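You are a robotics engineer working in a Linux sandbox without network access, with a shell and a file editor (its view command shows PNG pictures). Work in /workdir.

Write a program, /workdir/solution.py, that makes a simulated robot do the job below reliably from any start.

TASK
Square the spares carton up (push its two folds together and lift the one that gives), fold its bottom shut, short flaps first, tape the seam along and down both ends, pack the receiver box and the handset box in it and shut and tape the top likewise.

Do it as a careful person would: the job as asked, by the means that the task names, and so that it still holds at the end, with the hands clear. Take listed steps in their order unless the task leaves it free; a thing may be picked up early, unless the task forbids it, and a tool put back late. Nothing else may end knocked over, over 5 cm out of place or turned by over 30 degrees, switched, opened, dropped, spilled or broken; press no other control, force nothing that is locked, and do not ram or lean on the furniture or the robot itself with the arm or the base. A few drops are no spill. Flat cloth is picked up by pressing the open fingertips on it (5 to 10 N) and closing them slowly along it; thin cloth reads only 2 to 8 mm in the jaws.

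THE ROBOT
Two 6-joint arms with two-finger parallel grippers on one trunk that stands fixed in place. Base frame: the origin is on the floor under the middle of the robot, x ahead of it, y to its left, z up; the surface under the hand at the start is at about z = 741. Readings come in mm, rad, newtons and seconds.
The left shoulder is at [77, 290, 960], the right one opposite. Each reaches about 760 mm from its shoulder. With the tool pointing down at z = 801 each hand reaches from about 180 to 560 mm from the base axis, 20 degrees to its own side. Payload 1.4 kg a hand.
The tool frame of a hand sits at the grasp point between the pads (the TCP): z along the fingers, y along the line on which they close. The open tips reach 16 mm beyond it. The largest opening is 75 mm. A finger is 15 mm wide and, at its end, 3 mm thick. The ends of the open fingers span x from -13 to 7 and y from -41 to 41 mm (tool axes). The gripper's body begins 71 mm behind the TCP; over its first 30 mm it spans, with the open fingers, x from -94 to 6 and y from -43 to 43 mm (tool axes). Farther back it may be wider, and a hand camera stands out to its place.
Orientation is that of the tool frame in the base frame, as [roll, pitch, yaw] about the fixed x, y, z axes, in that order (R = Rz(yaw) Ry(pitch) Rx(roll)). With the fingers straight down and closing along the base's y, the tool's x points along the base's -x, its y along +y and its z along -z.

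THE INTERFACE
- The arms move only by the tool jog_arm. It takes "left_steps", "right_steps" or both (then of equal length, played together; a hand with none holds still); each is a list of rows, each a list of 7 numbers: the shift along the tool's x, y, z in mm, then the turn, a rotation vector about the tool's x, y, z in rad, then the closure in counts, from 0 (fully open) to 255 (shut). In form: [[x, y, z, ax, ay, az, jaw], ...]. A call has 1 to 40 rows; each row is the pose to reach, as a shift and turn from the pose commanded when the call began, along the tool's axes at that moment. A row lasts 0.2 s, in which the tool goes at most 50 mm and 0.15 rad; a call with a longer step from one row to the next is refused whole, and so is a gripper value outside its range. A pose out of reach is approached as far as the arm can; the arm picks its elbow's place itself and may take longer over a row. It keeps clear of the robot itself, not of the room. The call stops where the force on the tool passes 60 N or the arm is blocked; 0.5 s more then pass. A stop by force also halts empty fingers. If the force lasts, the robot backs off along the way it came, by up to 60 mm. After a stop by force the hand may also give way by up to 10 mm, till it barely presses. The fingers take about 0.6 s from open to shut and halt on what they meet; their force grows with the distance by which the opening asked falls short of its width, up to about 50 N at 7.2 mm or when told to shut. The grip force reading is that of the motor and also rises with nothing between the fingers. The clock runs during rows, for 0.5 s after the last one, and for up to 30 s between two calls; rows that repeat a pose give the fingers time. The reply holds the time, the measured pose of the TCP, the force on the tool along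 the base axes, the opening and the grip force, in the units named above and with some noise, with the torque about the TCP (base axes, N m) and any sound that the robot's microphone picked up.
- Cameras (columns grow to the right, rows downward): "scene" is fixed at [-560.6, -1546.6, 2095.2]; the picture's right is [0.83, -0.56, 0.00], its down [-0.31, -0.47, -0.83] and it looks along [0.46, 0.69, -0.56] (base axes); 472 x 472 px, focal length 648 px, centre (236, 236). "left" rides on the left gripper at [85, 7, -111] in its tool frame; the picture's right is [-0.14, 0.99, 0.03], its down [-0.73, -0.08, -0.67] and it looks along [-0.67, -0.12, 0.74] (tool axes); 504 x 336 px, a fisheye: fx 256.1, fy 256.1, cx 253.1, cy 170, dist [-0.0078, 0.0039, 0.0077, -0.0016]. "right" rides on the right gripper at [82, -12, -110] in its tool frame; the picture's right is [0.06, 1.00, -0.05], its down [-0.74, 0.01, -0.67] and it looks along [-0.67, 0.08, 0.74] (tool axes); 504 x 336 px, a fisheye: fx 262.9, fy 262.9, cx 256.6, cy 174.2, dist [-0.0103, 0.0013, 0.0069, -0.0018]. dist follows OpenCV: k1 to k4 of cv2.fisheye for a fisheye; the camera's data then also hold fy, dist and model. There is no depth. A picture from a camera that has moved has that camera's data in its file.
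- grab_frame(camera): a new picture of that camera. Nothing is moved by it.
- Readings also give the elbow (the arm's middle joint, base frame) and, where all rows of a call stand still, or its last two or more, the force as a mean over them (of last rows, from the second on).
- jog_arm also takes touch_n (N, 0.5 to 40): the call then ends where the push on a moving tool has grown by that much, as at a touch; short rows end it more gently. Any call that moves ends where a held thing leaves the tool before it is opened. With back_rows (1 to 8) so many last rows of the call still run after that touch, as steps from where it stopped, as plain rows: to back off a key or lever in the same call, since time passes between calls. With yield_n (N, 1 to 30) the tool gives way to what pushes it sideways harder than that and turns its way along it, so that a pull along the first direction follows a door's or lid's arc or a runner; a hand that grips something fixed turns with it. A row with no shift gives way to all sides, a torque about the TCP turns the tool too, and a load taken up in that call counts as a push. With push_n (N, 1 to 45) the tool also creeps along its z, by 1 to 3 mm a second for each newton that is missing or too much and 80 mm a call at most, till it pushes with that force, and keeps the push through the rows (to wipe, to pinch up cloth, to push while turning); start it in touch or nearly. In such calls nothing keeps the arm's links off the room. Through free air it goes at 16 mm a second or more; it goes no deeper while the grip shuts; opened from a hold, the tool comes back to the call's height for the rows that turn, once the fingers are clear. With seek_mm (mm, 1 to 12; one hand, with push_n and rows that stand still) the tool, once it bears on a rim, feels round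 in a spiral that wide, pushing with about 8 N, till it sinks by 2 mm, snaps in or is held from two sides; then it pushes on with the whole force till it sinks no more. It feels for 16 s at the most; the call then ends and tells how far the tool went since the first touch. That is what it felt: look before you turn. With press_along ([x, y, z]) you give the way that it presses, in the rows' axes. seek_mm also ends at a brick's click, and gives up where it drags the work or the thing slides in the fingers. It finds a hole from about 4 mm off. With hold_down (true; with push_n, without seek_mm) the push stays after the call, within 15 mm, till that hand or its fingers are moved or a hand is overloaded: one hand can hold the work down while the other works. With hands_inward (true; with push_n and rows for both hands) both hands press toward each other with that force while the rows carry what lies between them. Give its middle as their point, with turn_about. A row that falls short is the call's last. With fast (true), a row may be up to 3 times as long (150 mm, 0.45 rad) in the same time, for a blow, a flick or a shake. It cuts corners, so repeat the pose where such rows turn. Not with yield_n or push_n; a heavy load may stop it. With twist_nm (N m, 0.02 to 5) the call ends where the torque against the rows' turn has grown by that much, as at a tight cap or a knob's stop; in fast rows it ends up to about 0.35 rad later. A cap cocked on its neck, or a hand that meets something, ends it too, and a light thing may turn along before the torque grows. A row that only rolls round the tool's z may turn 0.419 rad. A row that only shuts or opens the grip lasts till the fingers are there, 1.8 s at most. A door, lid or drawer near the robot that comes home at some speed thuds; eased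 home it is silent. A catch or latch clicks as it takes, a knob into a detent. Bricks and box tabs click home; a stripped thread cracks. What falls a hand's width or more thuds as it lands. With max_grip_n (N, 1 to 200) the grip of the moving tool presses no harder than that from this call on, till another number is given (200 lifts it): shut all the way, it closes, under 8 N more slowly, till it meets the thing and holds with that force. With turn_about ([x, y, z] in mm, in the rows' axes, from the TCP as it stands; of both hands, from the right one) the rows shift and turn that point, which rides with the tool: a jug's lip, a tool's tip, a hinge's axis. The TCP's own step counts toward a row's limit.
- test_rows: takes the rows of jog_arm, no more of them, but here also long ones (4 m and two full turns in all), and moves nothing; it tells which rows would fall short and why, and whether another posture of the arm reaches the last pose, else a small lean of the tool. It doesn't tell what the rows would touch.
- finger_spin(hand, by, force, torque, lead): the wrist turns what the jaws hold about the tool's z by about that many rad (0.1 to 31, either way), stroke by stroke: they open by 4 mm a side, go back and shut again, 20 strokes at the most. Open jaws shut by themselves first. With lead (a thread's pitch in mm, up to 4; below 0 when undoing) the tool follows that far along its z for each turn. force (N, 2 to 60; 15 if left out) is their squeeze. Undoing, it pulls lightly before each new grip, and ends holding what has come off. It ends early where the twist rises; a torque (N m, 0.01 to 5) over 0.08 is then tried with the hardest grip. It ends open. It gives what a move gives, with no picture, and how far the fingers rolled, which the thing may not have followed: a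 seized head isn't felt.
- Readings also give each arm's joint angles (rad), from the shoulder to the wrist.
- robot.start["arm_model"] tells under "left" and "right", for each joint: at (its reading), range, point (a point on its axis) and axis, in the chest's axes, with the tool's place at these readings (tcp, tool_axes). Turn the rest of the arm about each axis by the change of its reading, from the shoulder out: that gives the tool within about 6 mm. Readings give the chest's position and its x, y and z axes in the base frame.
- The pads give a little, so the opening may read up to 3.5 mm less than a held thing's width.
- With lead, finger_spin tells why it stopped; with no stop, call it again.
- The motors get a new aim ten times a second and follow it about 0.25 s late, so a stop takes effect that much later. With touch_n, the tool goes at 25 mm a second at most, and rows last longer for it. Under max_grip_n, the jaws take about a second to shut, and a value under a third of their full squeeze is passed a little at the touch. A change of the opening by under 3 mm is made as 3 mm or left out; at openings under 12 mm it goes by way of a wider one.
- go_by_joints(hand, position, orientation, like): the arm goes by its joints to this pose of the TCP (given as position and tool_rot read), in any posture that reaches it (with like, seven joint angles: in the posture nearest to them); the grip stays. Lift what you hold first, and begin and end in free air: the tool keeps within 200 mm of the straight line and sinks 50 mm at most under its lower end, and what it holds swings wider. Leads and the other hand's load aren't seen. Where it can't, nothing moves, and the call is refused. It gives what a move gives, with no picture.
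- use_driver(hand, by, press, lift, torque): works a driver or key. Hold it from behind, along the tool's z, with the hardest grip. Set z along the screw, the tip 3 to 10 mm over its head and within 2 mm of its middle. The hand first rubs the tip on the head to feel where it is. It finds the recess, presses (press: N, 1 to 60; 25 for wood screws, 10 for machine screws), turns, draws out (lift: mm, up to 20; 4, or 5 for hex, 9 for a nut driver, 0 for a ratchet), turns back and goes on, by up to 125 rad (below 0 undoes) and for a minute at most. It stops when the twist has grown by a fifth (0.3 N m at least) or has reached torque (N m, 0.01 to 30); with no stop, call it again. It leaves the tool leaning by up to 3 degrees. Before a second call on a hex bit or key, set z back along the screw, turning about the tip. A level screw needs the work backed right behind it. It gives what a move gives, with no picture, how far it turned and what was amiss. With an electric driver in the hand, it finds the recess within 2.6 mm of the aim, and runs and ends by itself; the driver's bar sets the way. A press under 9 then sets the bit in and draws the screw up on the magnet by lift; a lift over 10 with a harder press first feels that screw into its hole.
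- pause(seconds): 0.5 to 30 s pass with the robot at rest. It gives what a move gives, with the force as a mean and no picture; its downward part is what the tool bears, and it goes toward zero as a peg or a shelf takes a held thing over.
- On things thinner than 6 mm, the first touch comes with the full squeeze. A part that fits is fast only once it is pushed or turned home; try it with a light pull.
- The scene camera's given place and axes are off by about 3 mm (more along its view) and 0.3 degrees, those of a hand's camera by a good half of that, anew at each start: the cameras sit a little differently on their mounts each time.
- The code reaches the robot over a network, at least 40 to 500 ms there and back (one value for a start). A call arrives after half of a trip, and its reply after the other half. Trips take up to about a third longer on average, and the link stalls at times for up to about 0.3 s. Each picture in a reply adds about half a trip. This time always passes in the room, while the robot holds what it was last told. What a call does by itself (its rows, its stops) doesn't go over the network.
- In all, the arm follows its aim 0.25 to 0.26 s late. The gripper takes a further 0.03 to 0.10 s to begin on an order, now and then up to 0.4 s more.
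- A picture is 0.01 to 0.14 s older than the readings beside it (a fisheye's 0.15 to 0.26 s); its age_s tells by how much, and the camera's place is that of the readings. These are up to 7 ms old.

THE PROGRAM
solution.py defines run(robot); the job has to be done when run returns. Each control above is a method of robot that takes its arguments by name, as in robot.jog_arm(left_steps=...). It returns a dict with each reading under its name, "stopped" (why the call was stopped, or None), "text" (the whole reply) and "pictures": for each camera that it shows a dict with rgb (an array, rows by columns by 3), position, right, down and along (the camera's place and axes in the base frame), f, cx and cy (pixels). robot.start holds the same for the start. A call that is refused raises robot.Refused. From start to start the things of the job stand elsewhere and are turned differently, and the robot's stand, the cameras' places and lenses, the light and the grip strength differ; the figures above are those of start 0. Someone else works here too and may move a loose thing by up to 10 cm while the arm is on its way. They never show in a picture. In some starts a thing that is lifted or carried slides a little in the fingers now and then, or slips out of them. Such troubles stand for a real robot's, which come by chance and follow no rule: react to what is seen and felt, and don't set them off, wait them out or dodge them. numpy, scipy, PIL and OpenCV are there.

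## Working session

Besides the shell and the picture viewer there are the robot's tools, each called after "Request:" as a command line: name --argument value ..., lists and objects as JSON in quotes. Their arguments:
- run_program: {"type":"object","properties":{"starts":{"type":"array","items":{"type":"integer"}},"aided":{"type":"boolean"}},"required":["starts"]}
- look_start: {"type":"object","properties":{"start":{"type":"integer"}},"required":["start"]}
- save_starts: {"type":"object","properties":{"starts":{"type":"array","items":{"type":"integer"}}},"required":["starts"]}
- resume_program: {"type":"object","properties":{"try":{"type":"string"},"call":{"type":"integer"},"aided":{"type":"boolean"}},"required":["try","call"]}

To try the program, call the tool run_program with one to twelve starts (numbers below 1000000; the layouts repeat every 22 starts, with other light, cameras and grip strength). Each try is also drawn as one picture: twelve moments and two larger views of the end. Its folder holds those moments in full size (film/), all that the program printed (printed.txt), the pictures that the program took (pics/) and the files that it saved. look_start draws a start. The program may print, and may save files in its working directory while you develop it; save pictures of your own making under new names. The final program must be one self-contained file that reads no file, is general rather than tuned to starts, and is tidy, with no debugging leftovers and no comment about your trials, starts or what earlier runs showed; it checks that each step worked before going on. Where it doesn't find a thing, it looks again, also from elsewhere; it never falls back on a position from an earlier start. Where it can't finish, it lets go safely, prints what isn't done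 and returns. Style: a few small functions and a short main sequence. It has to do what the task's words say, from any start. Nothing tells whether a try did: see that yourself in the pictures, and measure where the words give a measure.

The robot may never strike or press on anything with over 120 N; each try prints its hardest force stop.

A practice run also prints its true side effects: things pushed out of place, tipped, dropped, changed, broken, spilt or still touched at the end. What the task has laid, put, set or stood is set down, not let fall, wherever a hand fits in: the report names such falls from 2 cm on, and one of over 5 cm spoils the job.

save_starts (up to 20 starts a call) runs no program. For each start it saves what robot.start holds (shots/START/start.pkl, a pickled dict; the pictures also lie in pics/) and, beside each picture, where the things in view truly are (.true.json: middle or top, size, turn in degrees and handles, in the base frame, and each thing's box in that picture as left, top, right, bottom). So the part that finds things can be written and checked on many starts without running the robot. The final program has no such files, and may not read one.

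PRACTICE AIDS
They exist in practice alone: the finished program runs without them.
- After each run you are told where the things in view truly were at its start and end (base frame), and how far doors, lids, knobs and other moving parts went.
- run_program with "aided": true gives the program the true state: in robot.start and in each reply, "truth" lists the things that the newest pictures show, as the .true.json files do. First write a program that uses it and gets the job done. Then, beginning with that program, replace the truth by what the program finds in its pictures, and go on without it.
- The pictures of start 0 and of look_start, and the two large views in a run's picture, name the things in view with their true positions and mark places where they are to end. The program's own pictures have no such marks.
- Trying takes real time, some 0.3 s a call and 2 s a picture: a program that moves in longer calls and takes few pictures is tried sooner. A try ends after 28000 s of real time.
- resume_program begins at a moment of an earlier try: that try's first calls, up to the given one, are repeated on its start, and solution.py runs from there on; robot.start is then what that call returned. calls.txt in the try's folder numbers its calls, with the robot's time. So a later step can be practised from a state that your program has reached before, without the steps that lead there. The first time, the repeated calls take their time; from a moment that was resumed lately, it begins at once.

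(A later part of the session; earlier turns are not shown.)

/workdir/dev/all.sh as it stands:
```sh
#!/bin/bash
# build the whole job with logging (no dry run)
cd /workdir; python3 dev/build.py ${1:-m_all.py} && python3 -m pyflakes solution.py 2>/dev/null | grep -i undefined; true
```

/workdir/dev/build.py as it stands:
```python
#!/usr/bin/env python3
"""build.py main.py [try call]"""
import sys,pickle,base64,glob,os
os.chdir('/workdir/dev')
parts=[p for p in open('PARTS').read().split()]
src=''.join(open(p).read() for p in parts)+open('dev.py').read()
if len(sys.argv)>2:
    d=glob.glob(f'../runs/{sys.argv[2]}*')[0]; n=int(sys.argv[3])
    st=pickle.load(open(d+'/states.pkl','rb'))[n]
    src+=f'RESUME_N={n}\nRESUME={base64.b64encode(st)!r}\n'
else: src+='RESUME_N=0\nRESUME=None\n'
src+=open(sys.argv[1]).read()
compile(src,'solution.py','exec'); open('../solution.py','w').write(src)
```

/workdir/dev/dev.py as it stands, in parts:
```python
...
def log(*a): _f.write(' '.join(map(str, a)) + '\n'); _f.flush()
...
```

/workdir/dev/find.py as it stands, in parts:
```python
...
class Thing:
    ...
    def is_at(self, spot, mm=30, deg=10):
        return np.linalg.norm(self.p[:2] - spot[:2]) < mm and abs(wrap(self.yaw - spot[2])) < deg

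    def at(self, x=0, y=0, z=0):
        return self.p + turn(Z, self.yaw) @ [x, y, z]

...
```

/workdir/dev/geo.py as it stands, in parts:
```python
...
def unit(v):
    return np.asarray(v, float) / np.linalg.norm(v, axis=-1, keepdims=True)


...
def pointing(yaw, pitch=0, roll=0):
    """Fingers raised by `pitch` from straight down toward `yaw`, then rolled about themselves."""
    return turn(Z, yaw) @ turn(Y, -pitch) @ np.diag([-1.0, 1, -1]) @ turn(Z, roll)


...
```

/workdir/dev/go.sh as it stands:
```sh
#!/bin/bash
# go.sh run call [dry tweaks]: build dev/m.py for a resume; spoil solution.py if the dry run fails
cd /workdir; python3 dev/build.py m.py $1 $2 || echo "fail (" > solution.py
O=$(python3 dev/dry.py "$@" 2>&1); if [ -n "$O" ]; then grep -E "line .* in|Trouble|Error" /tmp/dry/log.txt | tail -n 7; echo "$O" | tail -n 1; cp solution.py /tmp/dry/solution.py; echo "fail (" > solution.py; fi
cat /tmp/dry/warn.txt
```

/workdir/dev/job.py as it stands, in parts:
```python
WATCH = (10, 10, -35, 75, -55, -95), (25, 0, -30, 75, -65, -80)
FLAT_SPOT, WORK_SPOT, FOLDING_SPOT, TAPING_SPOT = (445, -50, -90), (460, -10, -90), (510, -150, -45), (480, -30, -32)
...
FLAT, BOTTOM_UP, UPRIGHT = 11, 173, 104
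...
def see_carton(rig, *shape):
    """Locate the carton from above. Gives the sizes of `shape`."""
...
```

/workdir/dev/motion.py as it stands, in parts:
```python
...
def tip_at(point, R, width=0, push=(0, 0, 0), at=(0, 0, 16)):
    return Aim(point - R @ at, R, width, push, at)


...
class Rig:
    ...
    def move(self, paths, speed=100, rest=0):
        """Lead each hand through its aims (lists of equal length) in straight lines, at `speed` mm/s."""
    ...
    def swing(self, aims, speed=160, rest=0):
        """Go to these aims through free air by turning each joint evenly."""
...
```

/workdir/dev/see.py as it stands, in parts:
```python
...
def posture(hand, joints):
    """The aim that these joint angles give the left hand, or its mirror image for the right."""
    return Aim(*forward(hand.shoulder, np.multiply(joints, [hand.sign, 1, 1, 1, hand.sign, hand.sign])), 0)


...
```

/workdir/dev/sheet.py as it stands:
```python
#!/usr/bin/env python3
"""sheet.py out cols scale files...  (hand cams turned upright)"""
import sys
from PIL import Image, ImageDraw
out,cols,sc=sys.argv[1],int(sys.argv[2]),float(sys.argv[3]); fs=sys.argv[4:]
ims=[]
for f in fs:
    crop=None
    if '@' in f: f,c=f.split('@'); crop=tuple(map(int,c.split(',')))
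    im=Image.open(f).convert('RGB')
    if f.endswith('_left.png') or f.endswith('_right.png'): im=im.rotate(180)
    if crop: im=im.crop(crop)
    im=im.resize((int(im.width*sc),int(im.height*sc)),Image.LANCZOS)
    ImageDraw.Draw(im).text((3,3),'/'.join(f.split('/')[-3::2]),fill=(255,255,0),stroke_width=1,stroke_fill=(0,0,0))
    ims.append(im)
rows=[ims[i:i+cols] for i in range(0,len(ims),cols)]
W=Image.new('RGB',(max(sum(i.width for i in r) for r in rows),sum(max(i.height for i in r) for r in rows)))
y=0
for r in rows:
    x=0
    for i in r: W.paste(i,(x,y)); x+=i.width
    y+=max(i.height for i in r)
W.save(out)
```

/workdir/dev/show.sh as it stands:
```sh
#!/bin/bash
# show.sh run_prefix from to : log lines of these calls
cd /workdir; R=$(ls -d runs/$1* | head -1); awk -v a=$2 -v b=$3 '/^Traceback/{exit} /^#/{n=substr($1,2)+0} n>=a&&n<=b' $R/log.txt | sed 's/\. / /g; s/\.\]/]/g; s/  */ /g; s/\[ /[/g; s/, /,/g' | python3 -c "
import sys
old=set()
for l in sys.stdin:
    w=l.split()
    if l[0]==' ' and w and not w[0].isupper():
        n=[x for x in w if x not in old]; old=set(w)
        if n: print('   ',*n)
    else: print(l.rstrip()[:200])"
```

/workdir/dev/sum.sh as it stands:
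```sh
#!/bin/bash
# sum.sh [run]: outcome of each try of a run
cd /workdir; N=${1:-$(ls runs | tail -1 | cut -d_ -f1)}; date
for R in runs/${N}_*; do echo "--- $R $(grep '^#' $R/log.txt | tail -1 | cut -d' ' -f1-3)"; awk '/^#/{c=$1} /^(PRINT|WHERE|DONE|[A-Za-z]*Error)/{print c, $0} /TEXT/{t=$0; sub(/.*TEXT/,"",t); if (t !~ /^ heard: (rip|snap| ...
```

```bash
cd /workdir && dev/all.sh
```

```text
(no output)
```

Request:
run_program --starts '[18,0,14,2,6,13]' --aided true

```text
start 18: the program ran to its end; ended at 969 s after 417 calls; force stops 0; side effects: sp carton left top is still touched; sp receiver is still touched; sp handset is still touched; picture: runs/079_start18/film.png
truly, at the start (base frame, mm): spares carton middle [400.0, -87.0, 737.0], turned -86.0 degrees; receiver box middle [541.0, 118.0, 754.0], turned 78.0 degrees; spares carton inside top [355.0, -90.0, 808.0], turned -86.0 degrees; handset box middle [370.0, 162.0, 751.0], turned 178.0 degrees; spares carton back wall middle [408.0, -227.0, 745.0], turned to 178.0 degrees (shut 90.0, open 0.0); spares carton back bottom flap middle [322.0, -232.0, 745.0], turned to 0.0 degrees (shut 90.0, open 0.0); spares carton front bottom flap middle [314.0, -93.0, 737.0], turned to 0.0 degrees (shut 90.0, open 0.0); spares carton left wall middle [398.0, -57.0, 743.0], turned to 2.0 degrees (shut 90.0, open 0.0); spares carton left bottom flap middle [316.0, -62.0, 743.0], turned to 0.0 degrees (shut 90.0, open 0.0); spares carton back top flap middle [494.0, -222.0, 745.0], turned to 0.0 degrees (shut 90.0, open 0.0); spares carton front top flap middle [486.0, -82.0, 737.0], turned to 0.0 degrees (shut 90.0, open 0.0); spares carton left top flap middle [480.0, -52.0,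 743.0], turned to 0.0 degrees (shut 90.0, open 0.0); carton leaflet middle [798.0, -151.0, 868.0], turned -107.0 degrees
truly, at the end (base frame, mm): spares carton middle [598.0, -51.0, 787.0], turned -94.0 degrees; receiver box middle [507.0, -51.0, 761.0], turned -93.0 degrees; handset box middle [556.0, -50.0, 799.0], turned 78.0 degrees; spares carton front top flap middle [598.0, -51.0, 874.0], turned to 0.2 degrees (shut 90.0, open 0.0); spares carton back wall middle [454.0, -41.0, 787.0], turned to 90.0 degrees (shut 90.0, open 0.0); spares carton right bottom flap middle [521.0, -112.0, 740.0], turned to 89.9 degrees (shut 90.0, open 0.0); spares carton left wall middle [533.0, 56.0, 787.0], turned to 90.0 degrees (shut 90.0, open 0.0); spares carton right wall middle [519.0, -147.0, 787.0], turned to 90.0 degrees (shut 90.0, open 0.0); spares carton back top flap middle [454.0, -41.0, 874.0], turned to -0.7 degrees (shut 90.0, open 0.0); spares carton left top flap middle [535.0, 81.0, 859.0], turned to -46.1 degrees (shut 90.0, open 0.0); spares carton right top flap middle [518.0, -168.0, 863.0], turned to -35.4 degrees (shut 90.0, open 0.0); carton leaflet middle [798.0, -151.0, 868.0], turned -107.0 degrees
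truly, parts that move: spares carton back wall turns from 90 (shut) to 0 (open) degrees: 178 at the start, 45 to 178 on the way, 90 at the end; spares carton back bottom flap turns from 90 (shut) to 0 (open) degrees: 0 at the start, 0 to 90.3 on the way, 90.2 at the end; spares carton front bottom flap turns from 90 (shut) to 0 (open) degrees: 0 at the start, -0.7 to 90.4 on the way, 90.2 at the end; spares carton left wall turns from 90 (shut) to 0 (open) degrees: 2 at the start, 2 to 135 on the way, 90 at the end; spares carton left bottom flap turns from 90 (shut) to 0 (open) degrees: 0 at the start, 0 to 146.9 on the way, 89.9 at the end; spares carton back top flap turns from 90 (shut) to 0 (open) degrees: 0 at the start, -0.7 to 0.5 on the way, -0.7 at the end; spares carton front top flap turns from 90 (shut) to 0 (open) degrees: 0 at the start, -0.6 to 0.5 on the way, 0.2 at the end; spares carton left top flap turns from 90 (shut) to 0 (open) degrees: 0 at the start, -70.1 to 1.3 on the way, -46.1 at the end

start 0: the program ran to its end; ended at 1136 s after 397 calls; force stops 0; side effects: none; picture: runs/079_start0/film.png
truly, at the start (base frame, mm): spares carton middle [463.0, -87.0, 743.0], turned -50.0 degrees; receiver box middle [378.0, 126.0, 759.0], turned 130.0 degrees; spares carton inside top [429.0, -115.0, 814.0], turned -50.0 degrees; handset box middle [335.0, 259.0, 756.0], turned -109.0 degrees; spares carton left wall middle [444.0, -64.0, 749.0], turned to 2.0 degrees (shut 90.0, open 0.0); blue tape gun middle [470.0, -513.0, 770.0], turned 56.0 degrees; spares carton left top flap middle [507.0, -11.0, 749.0], turned to 0.0 degrees (shut 90.0, open 0.0); spares carton left bottom flap middle [381.0, -117.0,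 749.0], turned to 0.0 degrees (shut 90.0, open 0.0); spares carton front top flap middle [530.0, -32.0, 743.0], turned to 0.0 degrees (shut 90.0, open 0.0); spares carton front bottom flap middle [397.0, -142.0, 743.0], turned to 0.0 degrees (shut 90.0, open 0.0); spares carton back bottom flap middle [487.0, -250.0, 751.0], turned to 0.0 degrees (shut 90.0, open 0.0)
truly, at the end (base frame, mm): spares carton middle [515.0, 20.0, 793.0], turned -34.0 degrees; blue tape gun middle [473.0, -511.0, 770.0], turned 57.0 degrees
truly, parts that move: spares carton left wall turns from 90 (shut) to 0 (open) degrees: 2 at the start, 2 to 135 on the way, 87.2 at the end; spares carton left top flap turns from 90 (shut) to 0 (open) degrees: 0 at the start, -72.2 to 150.8 on the way, 91.1 at the end; spares carton left bottom flap turns from 90 (shut) to 0 (open) degrees: 0 at the start, 0 to 153.1 on the way, 89.7 at the end; spares carton front top flap turns from 90 (shut) to 0 (open) degrees: 0 at the start, -0.2 to 90.4 on the way, 90.4 at the end; spares carton front bottom flap turns from 90 (shut) to 0 (open) degrees: 0 at the start, -0.7 to 90.4 on the way, 90 at the end; spares carton back bottom flap turns from 90 (shut) to 0 (open) degrees: 0 at the start, 0 to 90.3 on the way, 90 at the end; spares carton back wall turns from 90 (shut) to 0 (open) degrees: 178 at the start, 45 to 178 on the way, 92.8 at the end; spares carton back top flap turns from 90 (shut) to 0 (open) degrees: 0 at the start, -1.1 to 90.4 on the way, 90.3 at the end

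start 14: the program ran to its end; ended at 809 s after 348 calls; force stops 0; side effects: sp carton back bottom is still touched; sp carton front bottom is still touched; sp gun is still touched; picture: runs/079_start14/film.png
truly, at the start (base frame, mm): spares carton middle [425.0, -78.0, 734.0], turned -108.0 degrees; receiver box middle [475.0, 101.0, 751.0], turned -59.0 degrees; spares carton inside top [383.0, -64.0, 806.0], turned -108.0 degrees; handset box middle [638.0, 96.0, 748.0], turned -160.0 degrees; blue tape gun middle [472.0, -540.0, 761.0], turned 44.0 degrees; spares carton left bottom flap middle [356.0, -24.0, 740.0], turned to 0.0 degrees (shut 90.0, open 0.0); spares carton left wall middle [434.0, -49.0, 740.0], turned to 2.0 degrees (shut 90.0, open 0.0); spares carton front bottom flap middle [343.0, -51.0, 734.0], turned to 0.0 degrees (shut 90.0, open 0.0); spares carton left top flap middle [513.0, -74.0, 740.0], turned to 0.0 degrees (shut 90.0, open 0.0); spares carton right wall middle [373.0, -240.0, 736.0], turned to 2.0 degrees (shut 90.0, open 0.0); spares carton right top flap middle [452.0, -265.0, 736.0], turned to -0.0 degrees (shut 90.0, open 0.0); spares carton front top flap middle [507.0, -104.0, 734.0], turned to 0.0 degrees (shut 90.0, open 0.0); spares carton right bottom flap middle [295.0, -215.0, 736.0], turned to -0.0 degrees (shut 90.0, open 0.0); spares carton back wall middle [383.0, -211.0, 743.0], turned to 178.0 degrees (shut 90.0, open 0.0); spares carton back top flap middle [465.0, -237.0, 743.0], turned to 0.0 degrees (shut 90.0, open 0.0); spares carton back bottom flap middle [300.0, -185.0, 743.0], turned to 0.0 degrees (shut 90.0, open 0.0)
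truly, at the end (base frame, mm): spares carton middle [433.0, -96.0, 854.0], turned -38.0 degrees; receiver box middle [444.0, 445.0, 751.0], turned -2.0 degrees; spares carton inside top [477.0, -39.0, 898.0], turned -38.0 degrees; handset box middle [447.0, 358.0, 748.0], turned 177.0 degrees; spares carton left bottom flap middle [426.0, -2.0, 899.0], turned to 92.4 degrees (shut 90.0, open 0.0); spares carton left wall middle [399.0, 21.0, 854.0], turned to 87.3 degrees (shut 90.0, open 0.0); blue tape gun middle [656.0, -174.0, 1079.0], turned 135.0 degrees; spares carton front bottom flap middle [455.0, -68.0, 904.0], turned to 90.4 degrees (shut 90.0, open 0.0); spares carton back bottom flap middle [504.0, -14.0, 904.0], turned to 90.4 degrees (shut 90.0, open 0.0); spares carton back wall middle [526.0, 14.0, 854.0], turned to 92.8 degrees (shut 90.0, open 0.0); spares carton right bottom flap middle [533.0, -80.0, 898.0], turned to 93.7 degrees (shut 90.0, open 0.0); spares carton left top flap middle [400.0, 21.0, 771.0], turned to 1.2 degrees (shut 90.0, open 0.0); spares carton front top flap middle [433.0, -96.0, 767.0], turned to -0.2 degrees (shut 90.0, open 0.0); spares carton back top flap middle [525.0, 13.0, 767.0], turned to 2.7 degrees (shut 90.0, open 0.0); carton leaflet middle [904.0, -223.0, 865.0], turned -96.0 degrees
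truly, parts that move: spares carton left bottom flap turns from 90 (shut) to 0 (open) degrees: 0 at the start, 0 to 152.7 on the way, 92.4 at the end; spares carton left wall turns from 90 (shut) to 0 (open) degrees: 2 at the start, 2 to 135 on the way, 87.3 at the end; spares carton front bottom flap turns from 90 (shut) to 0 (open) degrees: 0 at the start, -0.5 to 90.4 on the way, 90.4 at the end; spares carton left top flap turns from 90 (shut) to 0 (open) degrees: 0 at the start, 0 to 2.1 on the way, 1.2 at the end; spares carton right wall turns from 90 (shut) to 0 (open) degrees: 2 at the start, 2 to 135 on the way, 87.2 at the end; spares carton right top flap turns from 90 (shut) to 0 (open) degrees: -0 at the start, -0 to -0 on the way, 0 at the end; spares carton front top flap turns from 90 (shut) to 0 (open) degrees: 0 at the start, -1.6 to 1 on the way, -0.2 at the end; spares carton right bottom flap turns from 90 (shut) to 0 (open) degrees: -0 at the start, -0 to 155 on the way, 93.7 at the end

start 2: the program ran to its end; ended at 351 s after 205 calls; force stops 0; side effects: none; picture: runs/079_start2/film.png
truly, at the start (base frame, mm): receiver box middle [329.0, 79.0, 753.0], turned 125.0 degrees; spares carton inside top [493.0, -65.0, 808.0], turned 179.0 degrees; handset box middle [567.0, 162.0, 750.0], turned -49.0 degrees; blue tape gun middle [491.0, -517.0, 764.0], turned 31.0 degrees; spares carton back top flap middle [352.0, -194.0, 745.0], turned to 0.0 degrees (shut 90.0, open 0.0); spares carton right top flap middle [322.0, -190.0, 739.0], turned to -0.0 degrees (shut 90.0, open 0.0); spares carton front top flap middle [492.0, -196.0, 737.0], turned to 0.0 degrees (shut 90.0, open 0.0)
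truly, at the end (base frame, mm): receiver box middle [431.0, 437.0, 753.0], turned 180.0 degrees; spares carton inside top [491.0, -23.0, 808.0], turned -165.0 degrees; handset box middle [431.0, 354.0, 750.0], turned 0.0 degrees
truly, parts that move: spares carton back top flap turns from 90 (shut) to 0 (open) degrees: 0 at the start, 0 to 0.5 on the way, 0.4 at the end; spares carton right top flap turns from 90 (shut) to 0 (open) degrees: -0 at the start, -0 to -0 on the way, -0 at the end; spares carton front top flap turns from 90 (shut) to 0 (open) degrees: 0 at the start, 0 to 0.1 on the way, 0.1 at the end; spares carton back wall turns from 90 (shut) to 0 (open) degrees: 178 at the start, 178 to 178 on the way, 178 at the end; spares carton left top flap turns from 90 (shut) to 0 (open) degrees: 0 at the start, 0 to 0 on the way, 0 at the end; spares carton left wall turns from 90 (shut) to 0 (open) degrees: 2 at the start, 2 to 2 on the way, 2 at the end; spares carton right bottom flap turns from 90 (shut) to 0 (open) degrees: -0 at the start, -0 to -0 on the way, -0 at the end; spares carton back bottom flap turns from 90 (shut) to 0 (open) degrees: 0 at the start, 0 to 0.4 on the way, 0.4 at the end

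start 6: the program ran to its end; ended at 326 s after 183 calls; force stops 0; side effects: sp receiver is still touched; picture: runs/079_start6/film.png
truly, at the start (base frame, mm): spares carton middle [492.0, -257.0, 735.0], turned -92.0 degrees; receiver box middle [612.0, -33.0, 752.0], turned 74.0 degrees; spares carton inside top [448.0, -255.0, 807.0], turned -92.0 degrees; handset box middle [620.0, 138.0, 749.0], turned 0.0 degrees; spares carton left bottom flap middle [411.0, -223.0, 741.0], turned to 0.0 degrees (shut 90.0, open 0.0); spares carton front bottom flap middle [406.0, -253.0, 735.0], turned to 0.0 degrees (shut 90.0, open 0.0); spares carton back bottom flap middle [400.0, -393.0, 744.0], turned to 0.0 degrees (shut 90.0, open 0.0); spares carton left wall middle [493.0, -226.0, 741.0], turned to 2.0 degrees (shut 90.0, open 0.0); spares carton right bottom flap middle [403.0, -423.0, 737.0], turned to -0.0 degrees (shut 90.0, open 0.0); spares carton back wall middle [486.0, -396.0, 744.0], turned to 178.0 degrees (shut 90.0, open 0.0); spares carton right wall middle [485.0, -427.0, 737.0], turned to 2.0 degrees (shut 90.0, open 0.0); spares carton left top flap middle [576.0, -230.0, 741.0], turned to 0.0 degrees (shut 90.0, open 0.0); spares carton front top flap middle [578.0, -260.0, 735.0], turned to 0.0 degrees (shut 90.0, open 0.0); spares carton back top flap middle [573.0, -400.0, 744.0], turned to 0.0 degrees (shut 90.0, open 0.0)
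truly, at the end (base frame, mm): spares carton middle [492.0, -257.0, 735.0], turned -92.0 degrees; receiver box middle [630.0, -42.0, 752.0], turned 78.0 degrees; spares carton inside top [448.0, -255.0, 807.0], turned -92.0 degrees; handset box middle [466.0, 346.0, 749.0], turned 2.0 degrees; spares carton left top flap middle [576.0, -230.0, 741.0], turned to 0.0 degrees (shut 90.0, open 0.0); spares carton front top flap middle [578.0, -260.0, 735.0], turned to 0.0 degrees (shut 90.0, open 0.0); spares carton left wall middle [493.0, -226.0, 741.0], turned to 2.0 degrees (shut 90.0, open 0.0); spares carton back bottom flap middle [400.0, -393.0, 744.0], turned to 0.0 degrees (shut 90.0, open 0.0); spares carton right bottom flap middle [403.0, -423.0, 737.0], turned to -0.0 degrees (shut 90.0, open 0.0); spares carton front bottom flap middle [406.0, -253.0, 735.0], turned to 0.0 degrees (shut 90.0, open 0.0); spares carton left bottom flap middle [411.0, -223.0, 741.0], turned to 0.0 degrees (shut 90.0, open 0.0); spares carton back wall middle [486.0, -396.0, 744.0], turned to 178.0 degrees (shut 90.0, open 0.0); spares carton right wall middle [485.0, -427.0, 737.0], turned to 2.0 degrees (shut 90.0, open 0.0); spares carton back top flap middle [573.0, -400.0, 744.0], turned to 0.0 degrees (shut 90.0, open 0.0); carton leaflet middle [989.0, -261.0, 866.0], turned -72.0 degrees
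truly, parts that move: spares carton left bottom flap turns from 90 (shut) to 0 (open) degrees: 0 at the start, 0 to 0 on the way, 0 at the end; spares carton front bottom flap turns from 90 (shut) to 0 (open) degrees: 0 at the start, 0 to 0 on the way, 0 at the end; spares carton back bottom flap turns from 90 (shut) to 0 (open) degrees: 0 at the start, 0 to 0 on the way, 0 at the end; spares carton left wall turns from 90 (shut) to 0 (open) degrees: 2 at the start, 2 to 2 on the way, 2 at the end; spares carton right bottom flap turns from 90 (shut) to 0 (open) degrees: -0 at the start, -0 to -0 on the way, -0 at the end; spares carton back wall turns from 90 (shut) to 0 (open) degrees: 178 at the start, 178 to 178 on the way, 178 at the end; spares carton right wall turns from 90 (shut) to 0 (open) degrees: 2 at the start, 2 to 2 on the way, 2 at the end; spares carton left top flap turns from 90 (shut) to 0 (open) degrees: 0 at the start, 0 to 0 on the way, 0 at the end

start 13: the program ran to its end; ended at 1510 s after 529 calls; force stops 0; side effects: none; picture: runs/079_start13/film.png
truly, at the start (base frame, mm): spares carton middle [424.0, -281.0, 746.0], turned 25.0 degrees; receiver box middle [518.0, -39.0, 761.0], turned 68.0 degrees; spares carton inside top [442.0, -321.0, 817.0], turned 25.0 degrees; handset box middle [356.0, -39.0, 758.0], turned -100.0 degrees; spares carton left wall middle [396.0, -293.0, 752.0], turned to 2.0 degrees (shut 90.0, open 0.0); spares carton left top flap middle [362.0, -218.0, 752.0], turned to 0.0 degrees (shut 90.0, open 0.0); spares carton left bottom flap middle [431.0, -368.0, 752.0], turned to 0.0 degrees (shut 90.0, open 0.0); spares carton front top flap middle [388.0, -202.0, 746.0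], turned to 0.0 degrees (shut 90.0, open 0.0); spares carton front bottom flap middle [460.0, -359.0, 746.0], turned to 0.0 degrees (shut 90.0, open 0.0); spares carton back wall middle [551.0, -222.0, 754.0], turned to 178.0 degrees (shut 90.0, open 0.0); spares carton back top flap middle [515.0, -144.0, 754.0], turned to 0.0 degrees (shut 90.0, open 0.0); spares carton back bottom flap middle [587.0, -301.0, 754.0], turned to 0.0 degrees (shut 90.0, open 0.0); spares carton right top flap middle [544.0, -135.0, 748.0], turned to -0.0 degrees (shut 90.0, open 0.0); blue tape gun middle [443.0, -619.0, 773.0], turned 30.0 degrees
truly, at the end (base frame, mm): spares carton middle [513.0, 25.0, 796.0], turned -33.0 degrees; blue tape gun middle [542.0, -555.0, 773.0], turned 51.0 degrees; carton leaflet middle [831.0, -317.0, 877.0], turned -80.0 degrees
truly, parts that move: spares carton left wall turns from 90 (shut) to 0 (open) degrees: 2 at the start, 2 to 135 on the way, 87.3 at the end; spares carton left top flap turns from 90 (shut) to 0 (open) degrees: 0 at the start, -76.2 to 151.8 on the way, 91.8 at the end; spares carton left bottom flap turns from 90 (shut) to 0 (open) degrees: 0 at the start, 0 to 150.9 on the way, 89.8 at the end; spares carton front top flap turns from 90 (shut) to 0 (open) degrees: 0 at the start, -1.9 to 90.4 on the way, 90.4 at the end; spares carton front bottom flap turns from 90 (shut) to 0 (open) degrees: 0 at the start, -0.7 to 90.4 on the way, 90 at the end; spares carton back wall turns from 90 (shut) to 0 (open) degrees: 178 at the start, 45 to 178 on the way, 92.7 at the end; spares carton back top flap turns from 90 (shut) to 0 (open) degrees: 0 at the start, -0.8 to 90.4 on the way, 90.3 at the end; spares carton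 back bottom flap turns from 90 (shut) to 0 (open) degrees: 0 at the start, 0 to 90.7 on the way, 90 at the end
```

```bash
cd /workdir && dev/sum.sh
```

```text
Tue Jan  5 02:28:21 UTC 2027
--- runs/079_start0 #395 put 1135
#395 DONE
--- runs/079_start13 #527 take 1508
#51 take  left hand out of reach, approached as far as the arm can: row 11 (row 11: the arm would meet the other arm; short by 4.0 mm and 0.017 rad)
#52 PRINT Trying again: a move was stopped.
#52 WHERE park:carry(rig, rig.left, box, (*spot[:2], 0)) carry:take(rig, hand, thing, lambda: grips(hand, thing, spot)[0]) take:rig.swing({hand: grip().shifted(140 * Z)}, rest=2) swing:self.move(paths, speed, rest)
#262 PRINT Trying again: the tape does not run as it should.
#262 WHERE tape:lay_tape(rig, top) lay_tape:stroke("rip", roller(115, -6, 8, -5 * u)) stroke:check(sound in rig.heard and right.off() < 22, "the tape doe
--- runs/079_start14 #347 lay_tape 808
#197 lay_tape  the left forearm leant on something, up to 7 N | heard: rip, rip, rip, rip, rip
#198 lay_tape  right hand out of reach, approached as far as the arm can: row 7 (row 7: the arm would meet the other arm; short by 5.0 mm and 0.017 rad)
#199 PRINT Trying again: a move was stopped.
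#199 WHERE tape:lay_tape(rig, top) lay_tape:rig.move({right: [roller(-92, 18, -55), roller(-130, 18, -55
#204 let_go  the left forearm leant on something, up to 5 N
#205 put  the left forearm leant on something, up to 13 N | heard: snap, rip, snap
#267 take  stopped in row 4 (right hand): the held thing left the tool; the commanded pose is now the measured one
#268 PRINT Trying again: a move was stopped.
#268 WHERE tape:take(rig, right, gun, lambda: Aim(gun.at(*GUN_GRIP), turn(Z, take:rig.move({hand: hand.aim.shifted(70 * Z)})
#347 PRINT Trying again: the long flaps do not shut.
#347 WHERE tape:lay_tape(rig, top) lay_tape:check(left.off() < 10, "the long flaps do not shut")
#347 RuntimeError: enough
--- runs/079_start18 #416 pack 968
#282 PRINT Trying again: the handset box does not go in.
#282 WHERE pack:check(left.off() < 14, f"the {box.name} does not go in")
#349 PRINT Trying again: the handset box does not go in.
#349 WHERE pack:check(left.off() < 14, f"the {box.name} does not go in")
#416 PRINT Trying again: the handset box does not go in.
#416 WHERE pack:check(left.off() < 14, f"the {box.name} does not go in")
#416 RuntimeError: enough
--- runs/079_start2 #202 see_carton 350
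#84 PRINT Trying again: the carton does not look as it should.
#84 WHERE slide:see_carton(rig) see_carton:raise Trouble("the carton does not look as it should")
#143 PRINT Trying again: the carton does not look as it should.
#143 WHERE slide:see_carton(rig) see_carton:raise Trouble("the carton does not look as it should")
#202 PRINT Trying again: the carton does not look as it should.
#202 WHERE slide:see_carton(rig) see_carton:raise Trouble("the carton does not look as it should")
#202 RuntimeError: enough
--- runs/079_start6 #182 take 326
#55 take  stopped in row 4 (left hand): the held thing left the tool; the commanded pose is now the measured one
#56 PRINT Trying again: a move was stopped.
#56 WHERE park:carry(rig, rig.left, box, (*spot[:2], 0)) carry:take(rig, hand, thing, lambda: grips(hand, thing, spot)[0]) take:rig.move({hand: hand.aim.shifted(70 * Z)})
#126 PRINT Trying again: the fingers do not get round the receiver box.
#126 WHERE park:carry(rig, rig.left, box, (*spot[:2], 0)) carry:take(rig, hand, thing, lambda: grips(hand, thing, spot)[0]) take:check(hand.off() < 12, f"the fingers do not get round the {t
#182 PRINT Trying again: the fingers do not get round the receiver box.
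#182 WHERE park:carry(rig, rig.left, box, (*spot[:2], 0)) carry:take(rig, hand, thing, lambda: grips(hand, thing, spot)[0]) take:check(hand.off() < 12, f"the fingers do not get round the {t
#182 RuntimeError: enough
```

```bash
cd /workdir; tail -n 3 runs/079_start13/log.txt | cut -c1-300; dev/show.sh 079_start13 523 527; echo; dev/show.sh 079_start13 253 263; echo; dev/show.sh 079_start14 188 198; echo;  dev/show.sh 079_start18 254 282
```

```text
Refused: row 22 steps farther than a row can; nothing moved

#523 put 1491 R [520 -599 909] e [0 -1 6] w75
#524 see_carton 1496 L [442 196 1282] e [-1 0 0] w0 R [446 -194 1276] e [0 1 -2] w0
    spa[513,25,796]y-33t90 rec[455,-68,768]y-28t0
 SEEN carton [480.3 -37.5] -32.7 err [1.3 -4 ] -1.9 clarity 0.79
 SIZES [32.8 79.7 86.5]
== putting the tape gun back
#527 take 1508 R [520 -599 909] e [-3 0 -7] w75
    blu[542,-555,773]y51t0
 SEEN tape gun [539.6 -556 ] 51.2 err [-2.4 -1 ] 0.2 clarity 0.76

#253 take 650 R [477 -599 769] e [-1 -2 2] w22
#254 take 652 R [477 -599 839] e [0 1 4] w23
    bB=46 fB=45 lB=91 spa[438,-98,865]y-32t90 rec[573,325,761]y1t0 han[419,337,758]y1t0 blu[495,-546,815]y55t18
#255 tape 654 R [417 -539 959] e [-3 0 -2] w22
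    blu[430,-487,927]y55t19
#256 see_carton 656 L [442 196 1282] e [1 1 -1] w0
    blu[430,-486,927]y55t19
 SEEN carton [482.2 -41.2] -32.6 err [0.2 -9.7] -4.5 clarity 0.86
#258 lay_tape 664 L [432 -9 1001] e [0 1 -1] w72 R [609 -122 956] e [-2 -1 0] w22
    lW=87 rB=103 blu[677,-131,1088]y76t109
#259 lay_tape 671 L [432 -9 916] e [-3 -1 5] w36 f [1 -1 -20]
    spa[439,-97,865]y-32t90 blu[676,-131,1088]y76t109
#260 lay_tape 673 R [579 -103 878] e [0 -3 -7] w22
    blu[654,-113,1001]y80t108
#261 lay_tape 676 L [432 -9 916] e [0 -1 6] w36 f [4 -3 -20] R [579 -103 878] e [1 -1 -5] w22 f [-5 2 1]
    spa[439,-98,865]y-32t90 blu[654,-113,1000]y80t107
#262 lay_tape 678 R [579 -103 910] e [-2 -3 -5] w22 f [-4 4 1]
    blu[653,-116,1032]y82t106
 ROLLER in carton [122 68] z -14 in gun [0 -4 -72]
PRINT Trying again: the tape does not run as it should.
WHERE tape:lay_tape(rig,top) lay_tape:stroke("rip",roller(115,-6,8,-5 * u)) stroke:check(sound in rig.heard and right.off() < 22,"the tape doe

#188 lay_tape 486 L [434 -15 989] e [0 1 -2] w72 R [606 -135 944] e [1 1 0] w22
    bB=45 fB=43 lB=92 lW=87 rB=94 rW=87 spa[432,-99,854]y-37t90 rec[444,445,751]y-2t0 han[447,358,748]y177t0 blu[661,-172,1074]y120t93
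#189 lay_tape 492 L [434 -15 904] e [-2 -2 3] w38 f [0 0 -19]
    spa[432,-98,854]y-38t90 blu[660,-172,1073]y120t93
#190 lay_tape 495 R [578 -115 866] e [0 0 -4] w22
    blu[625,-156,997]y119t93
#191 lay_tape 498 L [434 -15 904] e [0 -2 5] w37 f [4 -2 -19] R [578 -115 866] e [0 0 -3] w22 f [-4 2 1] TEXT heard: rip
    blu[624,-156,997]y119t93
#192 lay_tape 499 R [578 -115 898] e [-1 -2 -7] w22 f [-4 3 1] TEXT heard: rip
    blu[624,-157,1024]y125t92
 ROLLER in carton [117 4] z -16 in gun [1 -8 -0]
#193 lay_tape 502 L [434 -15 904] e [-2 -3 3] w37 f [1 0 -19] R [582 -118 898] e [-6 1 -2] w22
    blu[625,-158,1030]y123t93
#194 lay_tape 506 R [556 -99 916] e [4 1 2] w22 f [-1 -1 -6] TEXT heard: rip
    blu[604,-139,1053]y111t94
 ROLLER in carton [93 9] z 12 in gun [1 -8 -1]
#195 lay_tape 509 R [500 -60 916] e [16 -4 3] w22 f [-1 -1 -6] TEXT heard: rip
    blu[557,-102,1055]y97t95
 ROLLER in carton [37 12] z 12 in gun [1 -8 -4]
#196 lay_tape 517 L [504 -2 904] e [0 -1 3] w0 f [0 1 -21]
    blu[557,-102,1055]y99t95
#197 lay_tape 525 R [408 4 916] e [5 -6 4] w22 f [-1 0 -5] TEXT the left forearm leant on something,up to 7 N | heard: rip,rip,rip,rip,rip
    blu[344,63,1038]y-33t93
 ROLLER in carton [-77 9] z 11 in gun [-1 -3 -16]
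#198 lay_tape 527 R [389 17 894] e [16 -16 23] w22 f [-7 0 6] TEXT right hand out of reach,approached as far as the arm can: row 7 (row 7: the arm would meet the other arm; short by 5.0 mm and 0.017 r
    blu[341,67,1038]y-33t92

#255 spread_short 663 L [468 59 948] e [0 0 0] w51 R [467 -81 948] e [1 1 0] w48
#256 spread_short 668 L [469 129 853] e [2 2 3] w51 f [0 2 -4] R [467 -151 853] e [1 -2 2] w51 f [0 -2 -4]
    lT=-70 rT=-72 spa[537,-11,787]y-90t90 rec[416,433,754]y1t0 han[419,348,751]y-180t0
#257 spread_short 670 L [469 99 948] e [-2 -1 -2] w51 R [467 -121 948] e [-1 1 -2] w51
    lT=-35 rT=-36 spa[537,-12,787]y-90t90
#258 see_carton 676 L [445 198 1279] e [-2 0 2] w0 R [447 -184 1275] e [-3 1 3] w0
 SEEN carton [466.8 -10.2] -90.9 err [2.3 1.8] -1.2 clarity 0.86
 SIZES [-35.7 56.5 0.7]
#261 take 686 L [421 436 904] e [0 1 1] w75
 SEEN receiver box [421.8 436.4] 0.9 err [5.8 3.4] -0.1 clarity 0.57
#263 take 689 L [422 436 764] e [-1 1 1] w75
#264 take 692 L [422 436 764] e [-2 0 -1] w56
    rec[416,434,754]y2t0
#265 take 693 L [422 436 834] e [-2 1 0] w56
    rec[415,434,824]y2t0
#266 pack 696 L [422 436 974] e [-1 -1 -1] w56
    rec[414,432,964]y2t2
#267 see_carton 698 R [447 -184 1275] e [-3 1 3] w0
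    rec[415,433,965]y2t2
 SEEN carton [466.5 -9.3] -91.1 err [2 2.7] -1.3 clarity 0.83
#269 pack 702 L [466 -9 974] e [-2 -2 0] w56
    rec[462,-18,968]y-93t18
#270 pack 707 L [437 -11 772] e [2 -2 5] w56
    lT=-34 rT=-35 spa[535,-13,787]y-90t90 rec[440,-18,770]y-91t9
#271 pack 708 L [437 -11 772] e [2 -2 2] w65
    spa[530,-16,787]y-92t90 rec[439,-19,761]y-91t0
#272 pack 713 L [466 -9 974] e [-1 0 -3] w65
#273 take 717 L [422 351 904] e [0 3 -2] w74
 SEEN handset box [422.3 350.5] -1.1 err [3.3 2.5] -1.1 clarity 0.86
#275 take 720 L [422 351 764] e [-1 3 0] w74
#276 take 723 L [422 351 764] e [-1 2 -1] w52
    han[419,350,751]y180t0
#277 take 725 L [422 351 834] e [-2 2 -1] w52
    han[417,350,821]y180t0
#278 pack 727 L [422 351 974] e [-1 1 0] w52
    han[416,349,962]y180t0
#279 see_carton 729 R [447 -184 1275] e [-3 1 3] w0
 SEEN carton [460.7 -11.7] -93.3 err [2.2 1.8] -1.3 clarity 0.84
#281 pack 734 L [461 -12 974] e [-2 -1 2] w52
    han[459,-19,966]y87t17
#282 pack 738 L [490 -15 772] e [12 -10 32] w51 f [2 1 -7]
    spa[550,-22,787]y-93t90 rec[460,-24,761]y-92t0 han[509,-29,798]y87t30
PRINT Trying again: the handset box does not go in.
WHERE pack:check(left.off() < 14,f"the {box.name} does not go in")
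    spa[551,-22,787]y-93t90
```

```bash
cd /workdir && dev/show.sh 079_start2 70 85; echo; dev/show.sh 079_start6 121 127; dev/show.sh 079_start6 179 183; dev/show.sh 079_start13 51 51; dev/sheet.py v/a.png 1 1 $(ls runs/079_start2/fit_08[0-4].png)
```

```text
#71 see_carton 143 L [442 180 1278] e [-1 -1 1] w0 R [443 -200 1280] e [0 2 2] w0
 SEEN carton [422.9 -113 ] 180.8 err [-0.1 -4 ] 1.4 clarity 0.89
#74 drag 149 L [460 -48 804] e [0 0 1] w0 R [385 -178 804] e [0 0 -2] w0
    rec[431,437,753]y180t0 han[431,354,750]y0t0 blu[491,-517,764]y31t0
#75 drag 155 L [408 15 804] e [1 2 -1] w0 R [482 -115 804] e [0 -4 -1] w0
#76 see_carton 161 L [442 180 1278] e [1 -1 1] w0 R [443 -200 1280] e [0 1 2] w0
 SEEN carton [434.8 -91.2] 194.7 err [7.3 -5.2] 2.8 clarity 0.90
#79 drag 167 L [472 -26 804] e [-2 -1 1] w0 R [397 -156 804] e [-1 -1 -1] w0
    blu[491,-517,764]y31t0
#80 drag 173 L [408 15 804] e [0 3 -2] w0 R [482 -115 804] e [0 -1 -2] w0
#81 see_carton 178 L [442 180 1278] e [-1 -1 3] w0 R [443 -200 1280] e [1 -1 2] w0
 SEEN carton [445 -50] 254.7 err [17.5 33 ] 61.3 clarity 0.38
#84 see_carton 181 L [388 240 1320] e [-2 0 -1] w0 f [3 -1 2] R [388 -261 1323] e [-1 1 -1] w0
 SEEN carton [445 -50] 254.7 err [17.5 33 ] 61.3 clarity 0.42
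PRINT Trying again: the carton does not look as it should.
WHERE slide:see_carton(rig) see_carton:raise Trouble("the carton does not look as it should")

#121 put 223 L [480 350 763] e [2 1 2] w75
    rec[612,-33,752]y74t0 han[466,346,749]y2t0
#122 put 225 L [480 350 903] e [-1 1 0] w75
    spa[492,-257,735]y-92t0
 SEEN handset box [485.4 350.9] -0.1 err [19.4 4.9] -2.1 clarity 0.84
#124 take 231 L [614 -35 903] e [1 0 1] w75
 SEEN receiver box [608.7 -29.2] 71.7 err [-3.3 3.8] -2.3 clarity 0.78
#126 take 234 L [609 -29 763] e [12 -12 41] w75 f [3 -2 -7]
    rec[629,-41,752]y78t0
PRINT Trying again: the fingers do not get round the receiver box.
WHERE park:carry(rig,rig.left,box,(*spot[:2],0)) carry:take(rig,hand,thing,lambda: grips(hand,thing,spot)[0]) take:check(hand.off() < 12,f"the fingers do not get round the {t
#180 take 323 L [631 -45 903] e [-2 -1 2] w75
 SEEN receiver box [626.7 -39.1] 76.2 err [-2.3 2.9] -1.8 clarity 0.79
#182 take 326 L [627 -39 763] e [16 -12 44] w75 f [2 -2 -6]
    spa[492,-257,735]y-92t0 rec[630,-42,752]y78t0 han[466,346,749]y2t0
PRINT Trying again: the fingers do not get round the receiver box.
WHERE park:carry(rig,rig.left,box,(*spot[:2],0)) carry:take(rig,hand,thing,lambda: grips(hand,thing,spot)[0]) take:check(hand.off() < 12,f"the fingers do not get round the {t
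#51 take 115 L [357 -39 913] e [18 69 41] w51 f [1 1 -10] TEXT left hand out of reach,approached as far as the arm can: row 11 (row 11: the arm would meet the other arm; short by 4.0 mm and 0.017 rad)
```

View /workdir/v/a.png

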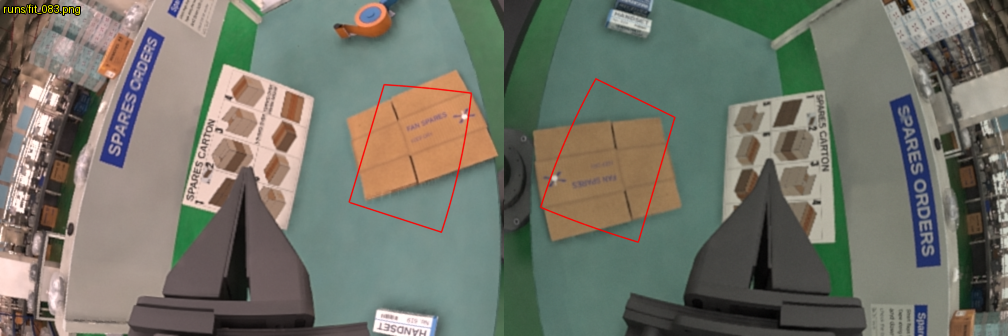

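```bash
cd /workdir
for s in 13 14 0 18; do echo "start $s"; grep -A4 "drag" runs/079_start$s/log.txt | grep "drag\|SEEN" | sed 's/\. / /g; s/\.\]/]/g; s/  */ /g; s/\[ /[/g; s/ e \[[^]]*\] w0//g; s/err.*//' | tr '\n' ' '; echo; done
cat > dev/m.py <<'E'
def main(rig):
    L,R,c=rig.left,rig.right,rig.carton
    rig.swing({L:posture(L,WATCH[0])})
    for pitch,width,force in ((25,0,5),(25,0,10),(10,0,5),(0,0,5),(0,60,5),(35,0,5)):
        log('TEST',pitch,width,force); p=c.at(z=FLAT); d=unit(np.subtract((*FLAT_SPOT[:2],0),c.p*(X+Y))+1e-3) if not c.is_at(FLAT_SPOT,20,181) else -Y
        t=lambda s,up=0,f=0: tip_at(p+s*d+up*Z,pointing(35,pitch),width,-f*Z)
        rig.swing({R:t(0,40)}); rig.move({R:[t(0),t(0,0,force)]},60); rig.move({R:t(20,0,force)},60); rig.move({R:t(50,0,force)},60); rig.move({R:[t(50),t(50,60)]},60)
        see_carton(rig)
E
dev/go.sh 079_start2 79
```

```text
start 13
#129 drag 267 R [487 -252 814] #130 drag 276 R [445 -50 814]  SEEN carton [452.7 -54 ] 26.2  #134 drag 288 L [415 11 814] R [490 -119 814] #135 drag 294 L [482 15 814] R [408 -115 814]  SEEN carton [445.5 -52.7] -26.8  #139 drag 306 L [408 12 814] R [483 -118 814] #140 drag 312 L [482 15 814] R [408 -115 814]  SEEN carton [446.5 -54.9] -80.5  #371 drag 974 L [445 27 976] R [520 -102 976] #372 drag 981 L [498 55 976] R [422 -75 976]  SEEN carton [458.4 -12.1] -80.0  #376 drag 994 L [451 63 976] R [466 -87 976] #377 drag 999 L [467 65 976] R [453 -85 976]  SEEN carton [461.7 -10.7] -85.2  
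start 14
#74 drag 156 R [414 -153 802] #75 drag 163 R [445 -50 802]  SEEN carton [444.6 -69.2] -104.0  #79 drag 175 L [455 5 802] e [1 0 2] w1 R [435 -143 802] #80 drag 179 L [435 24 802] e [-1 0 -3] w1 R [455 -124 802]  SEEN carton [443.5 -59.5] -93.6  
start 0
#74 drag 154 R [511 -142 811] #75 drag 161 R [445 -50 811] #79 drag 172 L [432 7 811] e [0 0 0] w1 R [488 -132 811] #80 drag 178 L [473 19 811] R [417 -119 811]  SEEN carton [459.1 -60.5] -77.0  #84 drag 190 L [450 14 811] R [468 -135 811] #85 drag 194 L [454 24 811] R [436 -124 811]  SEEN carton [455.1 -55.7] -82.8  #231 drag 621 L [443 25 973] R [518 -105 973] #232 drag 628 L [498 55 973] R [422 -75 973]  SEEN carton [456.7 -13.7] -77.6  #236 drag 640 L [448 61 973] R [466 -88 973] #237 drag 645 L [469 64 973] R [451 -84 973]  SEEN carton [455.3 -11.1] -80.8  
start 18
#74 drag 148 R [401 -156 805] #75 drag 154 R [445 -50 805]  SEEN carton [449.1 -55 ] -87.1  #221 drag 577 L [447 27 967] R [522 -103 967] #222 drag 584 L [498 55 967] R [422 -75 967]  SEEN carton [457.6 -14.1] -84.4  
```

Request:
resume_program --try "079_start2" --call 79 --aided true

```text
start 2: the program ran to its end; ended at 189 s after 12 calls; force stops 0; side effects: none; picture: runs/080_start2/film.png
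truly, at the start (base frame, mm): receiver box middle [329.0, 79.0, 753.0], turned 125.0 degrees; spares carton inside top [493.0, -65.0, 808.0], turned 179.0 degrees; handset box middle [567.0, 162.0, 750.0], turned -49.0 degrees; blue tape gun middle [491.0, -517.0, 764.0], turned 31.0 degrees; spares carton back top flap middle [352.0, -194.0, 745.0], turned to 0.0 degrees (shut 90.0, open 0.0); spares carton right top flap middle [322.0, -190.0, 739.0], turned to -0.0 degrees (shut 90.0, open 0.0); spares carton front top flap middle [492.0, -196.0, 737.0], turned to 0.0 degrees (shut 90.0, open 0.0)
truly, at the end (base frame, mm): receiver box middle [431.0, 437.0, 753.0], turned 180.0 degrees; spares carton inside top [493.0, -39.0, 808.0], turned -166.0 degrees; handset box middle [431.0, 354.0, 750.0], turned 0.0 degrees
truly, parts that move: spares carton back top flap turns from 90 (shut) to 0 (open) degrees: 0 at the start, 0 to 0.5 on the way, 0.5 at the end; spares carton right top flap turns from 90 (shut) to 0 (open) degrees: -0 at the start, -0 to -0 on the way, -0 at the end; spares carton front top flap turns from 90 (shut) to 0 (open) degrees: 0 at the start, 0 to 0.1 on the way, 0.1 at the end; spares carton back wall turns from 90 (shut) to 0 (open) degrees: 178 at the start, 178 to 178 on the way, 178 at the end; spares carton left top flap turns from 90 (shut) to 0 (open) degrees: 0 at the start, 0 to 0 on the way, 0 at the end; spares carton left wall turns from 90 (shut) to 0 (open) degrees: 2 at the start, 2 to 2 on the way, 2 at the end; spares carton right bottom flap turns from 90 (shut) to 0 (open) degrees: -0 at the start, -0 to -0 on the way, -0 at the end; spares carton back bottom flap turns from 90 (shut) to 0 (open) degrees: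 0 at the start, 0 to 0.4 on the way, 0.4 at the end
```

```bash
cd /workdir && dev/show.sh $(ls runs | tail -1) 0 999 | grep -v "^  \|see_carton"; tail -n 2 runs/$(ls runs | tail -1)/log.txt
```

```text
#80 main 172 L [442 180 1278] e [-1 0 1] w0
TEST 25 0 5
#81 main 173 R [445 -50 784] e [-1 0 1] w0
#82 main 175 R [445 -50 744] e [0 1 6] w0 f [1 1 -8]
#83 main 176 R [445 -70 744] e [0 20 7] w0 f [1 -3 -6]
#84 main 178 R [445 -100 744] e [3 22 7] w0 f [0 -4 -5]
#85 main 180 R [445 -100 804] e [-2 2 -2] w0
 SEEN carton [445 -50] 254.7 clarity 0.33
 SEEN carton [445 -50] 254.7 clarity 0.37
<run_path>.Trouble: the carton does not look as it should
```

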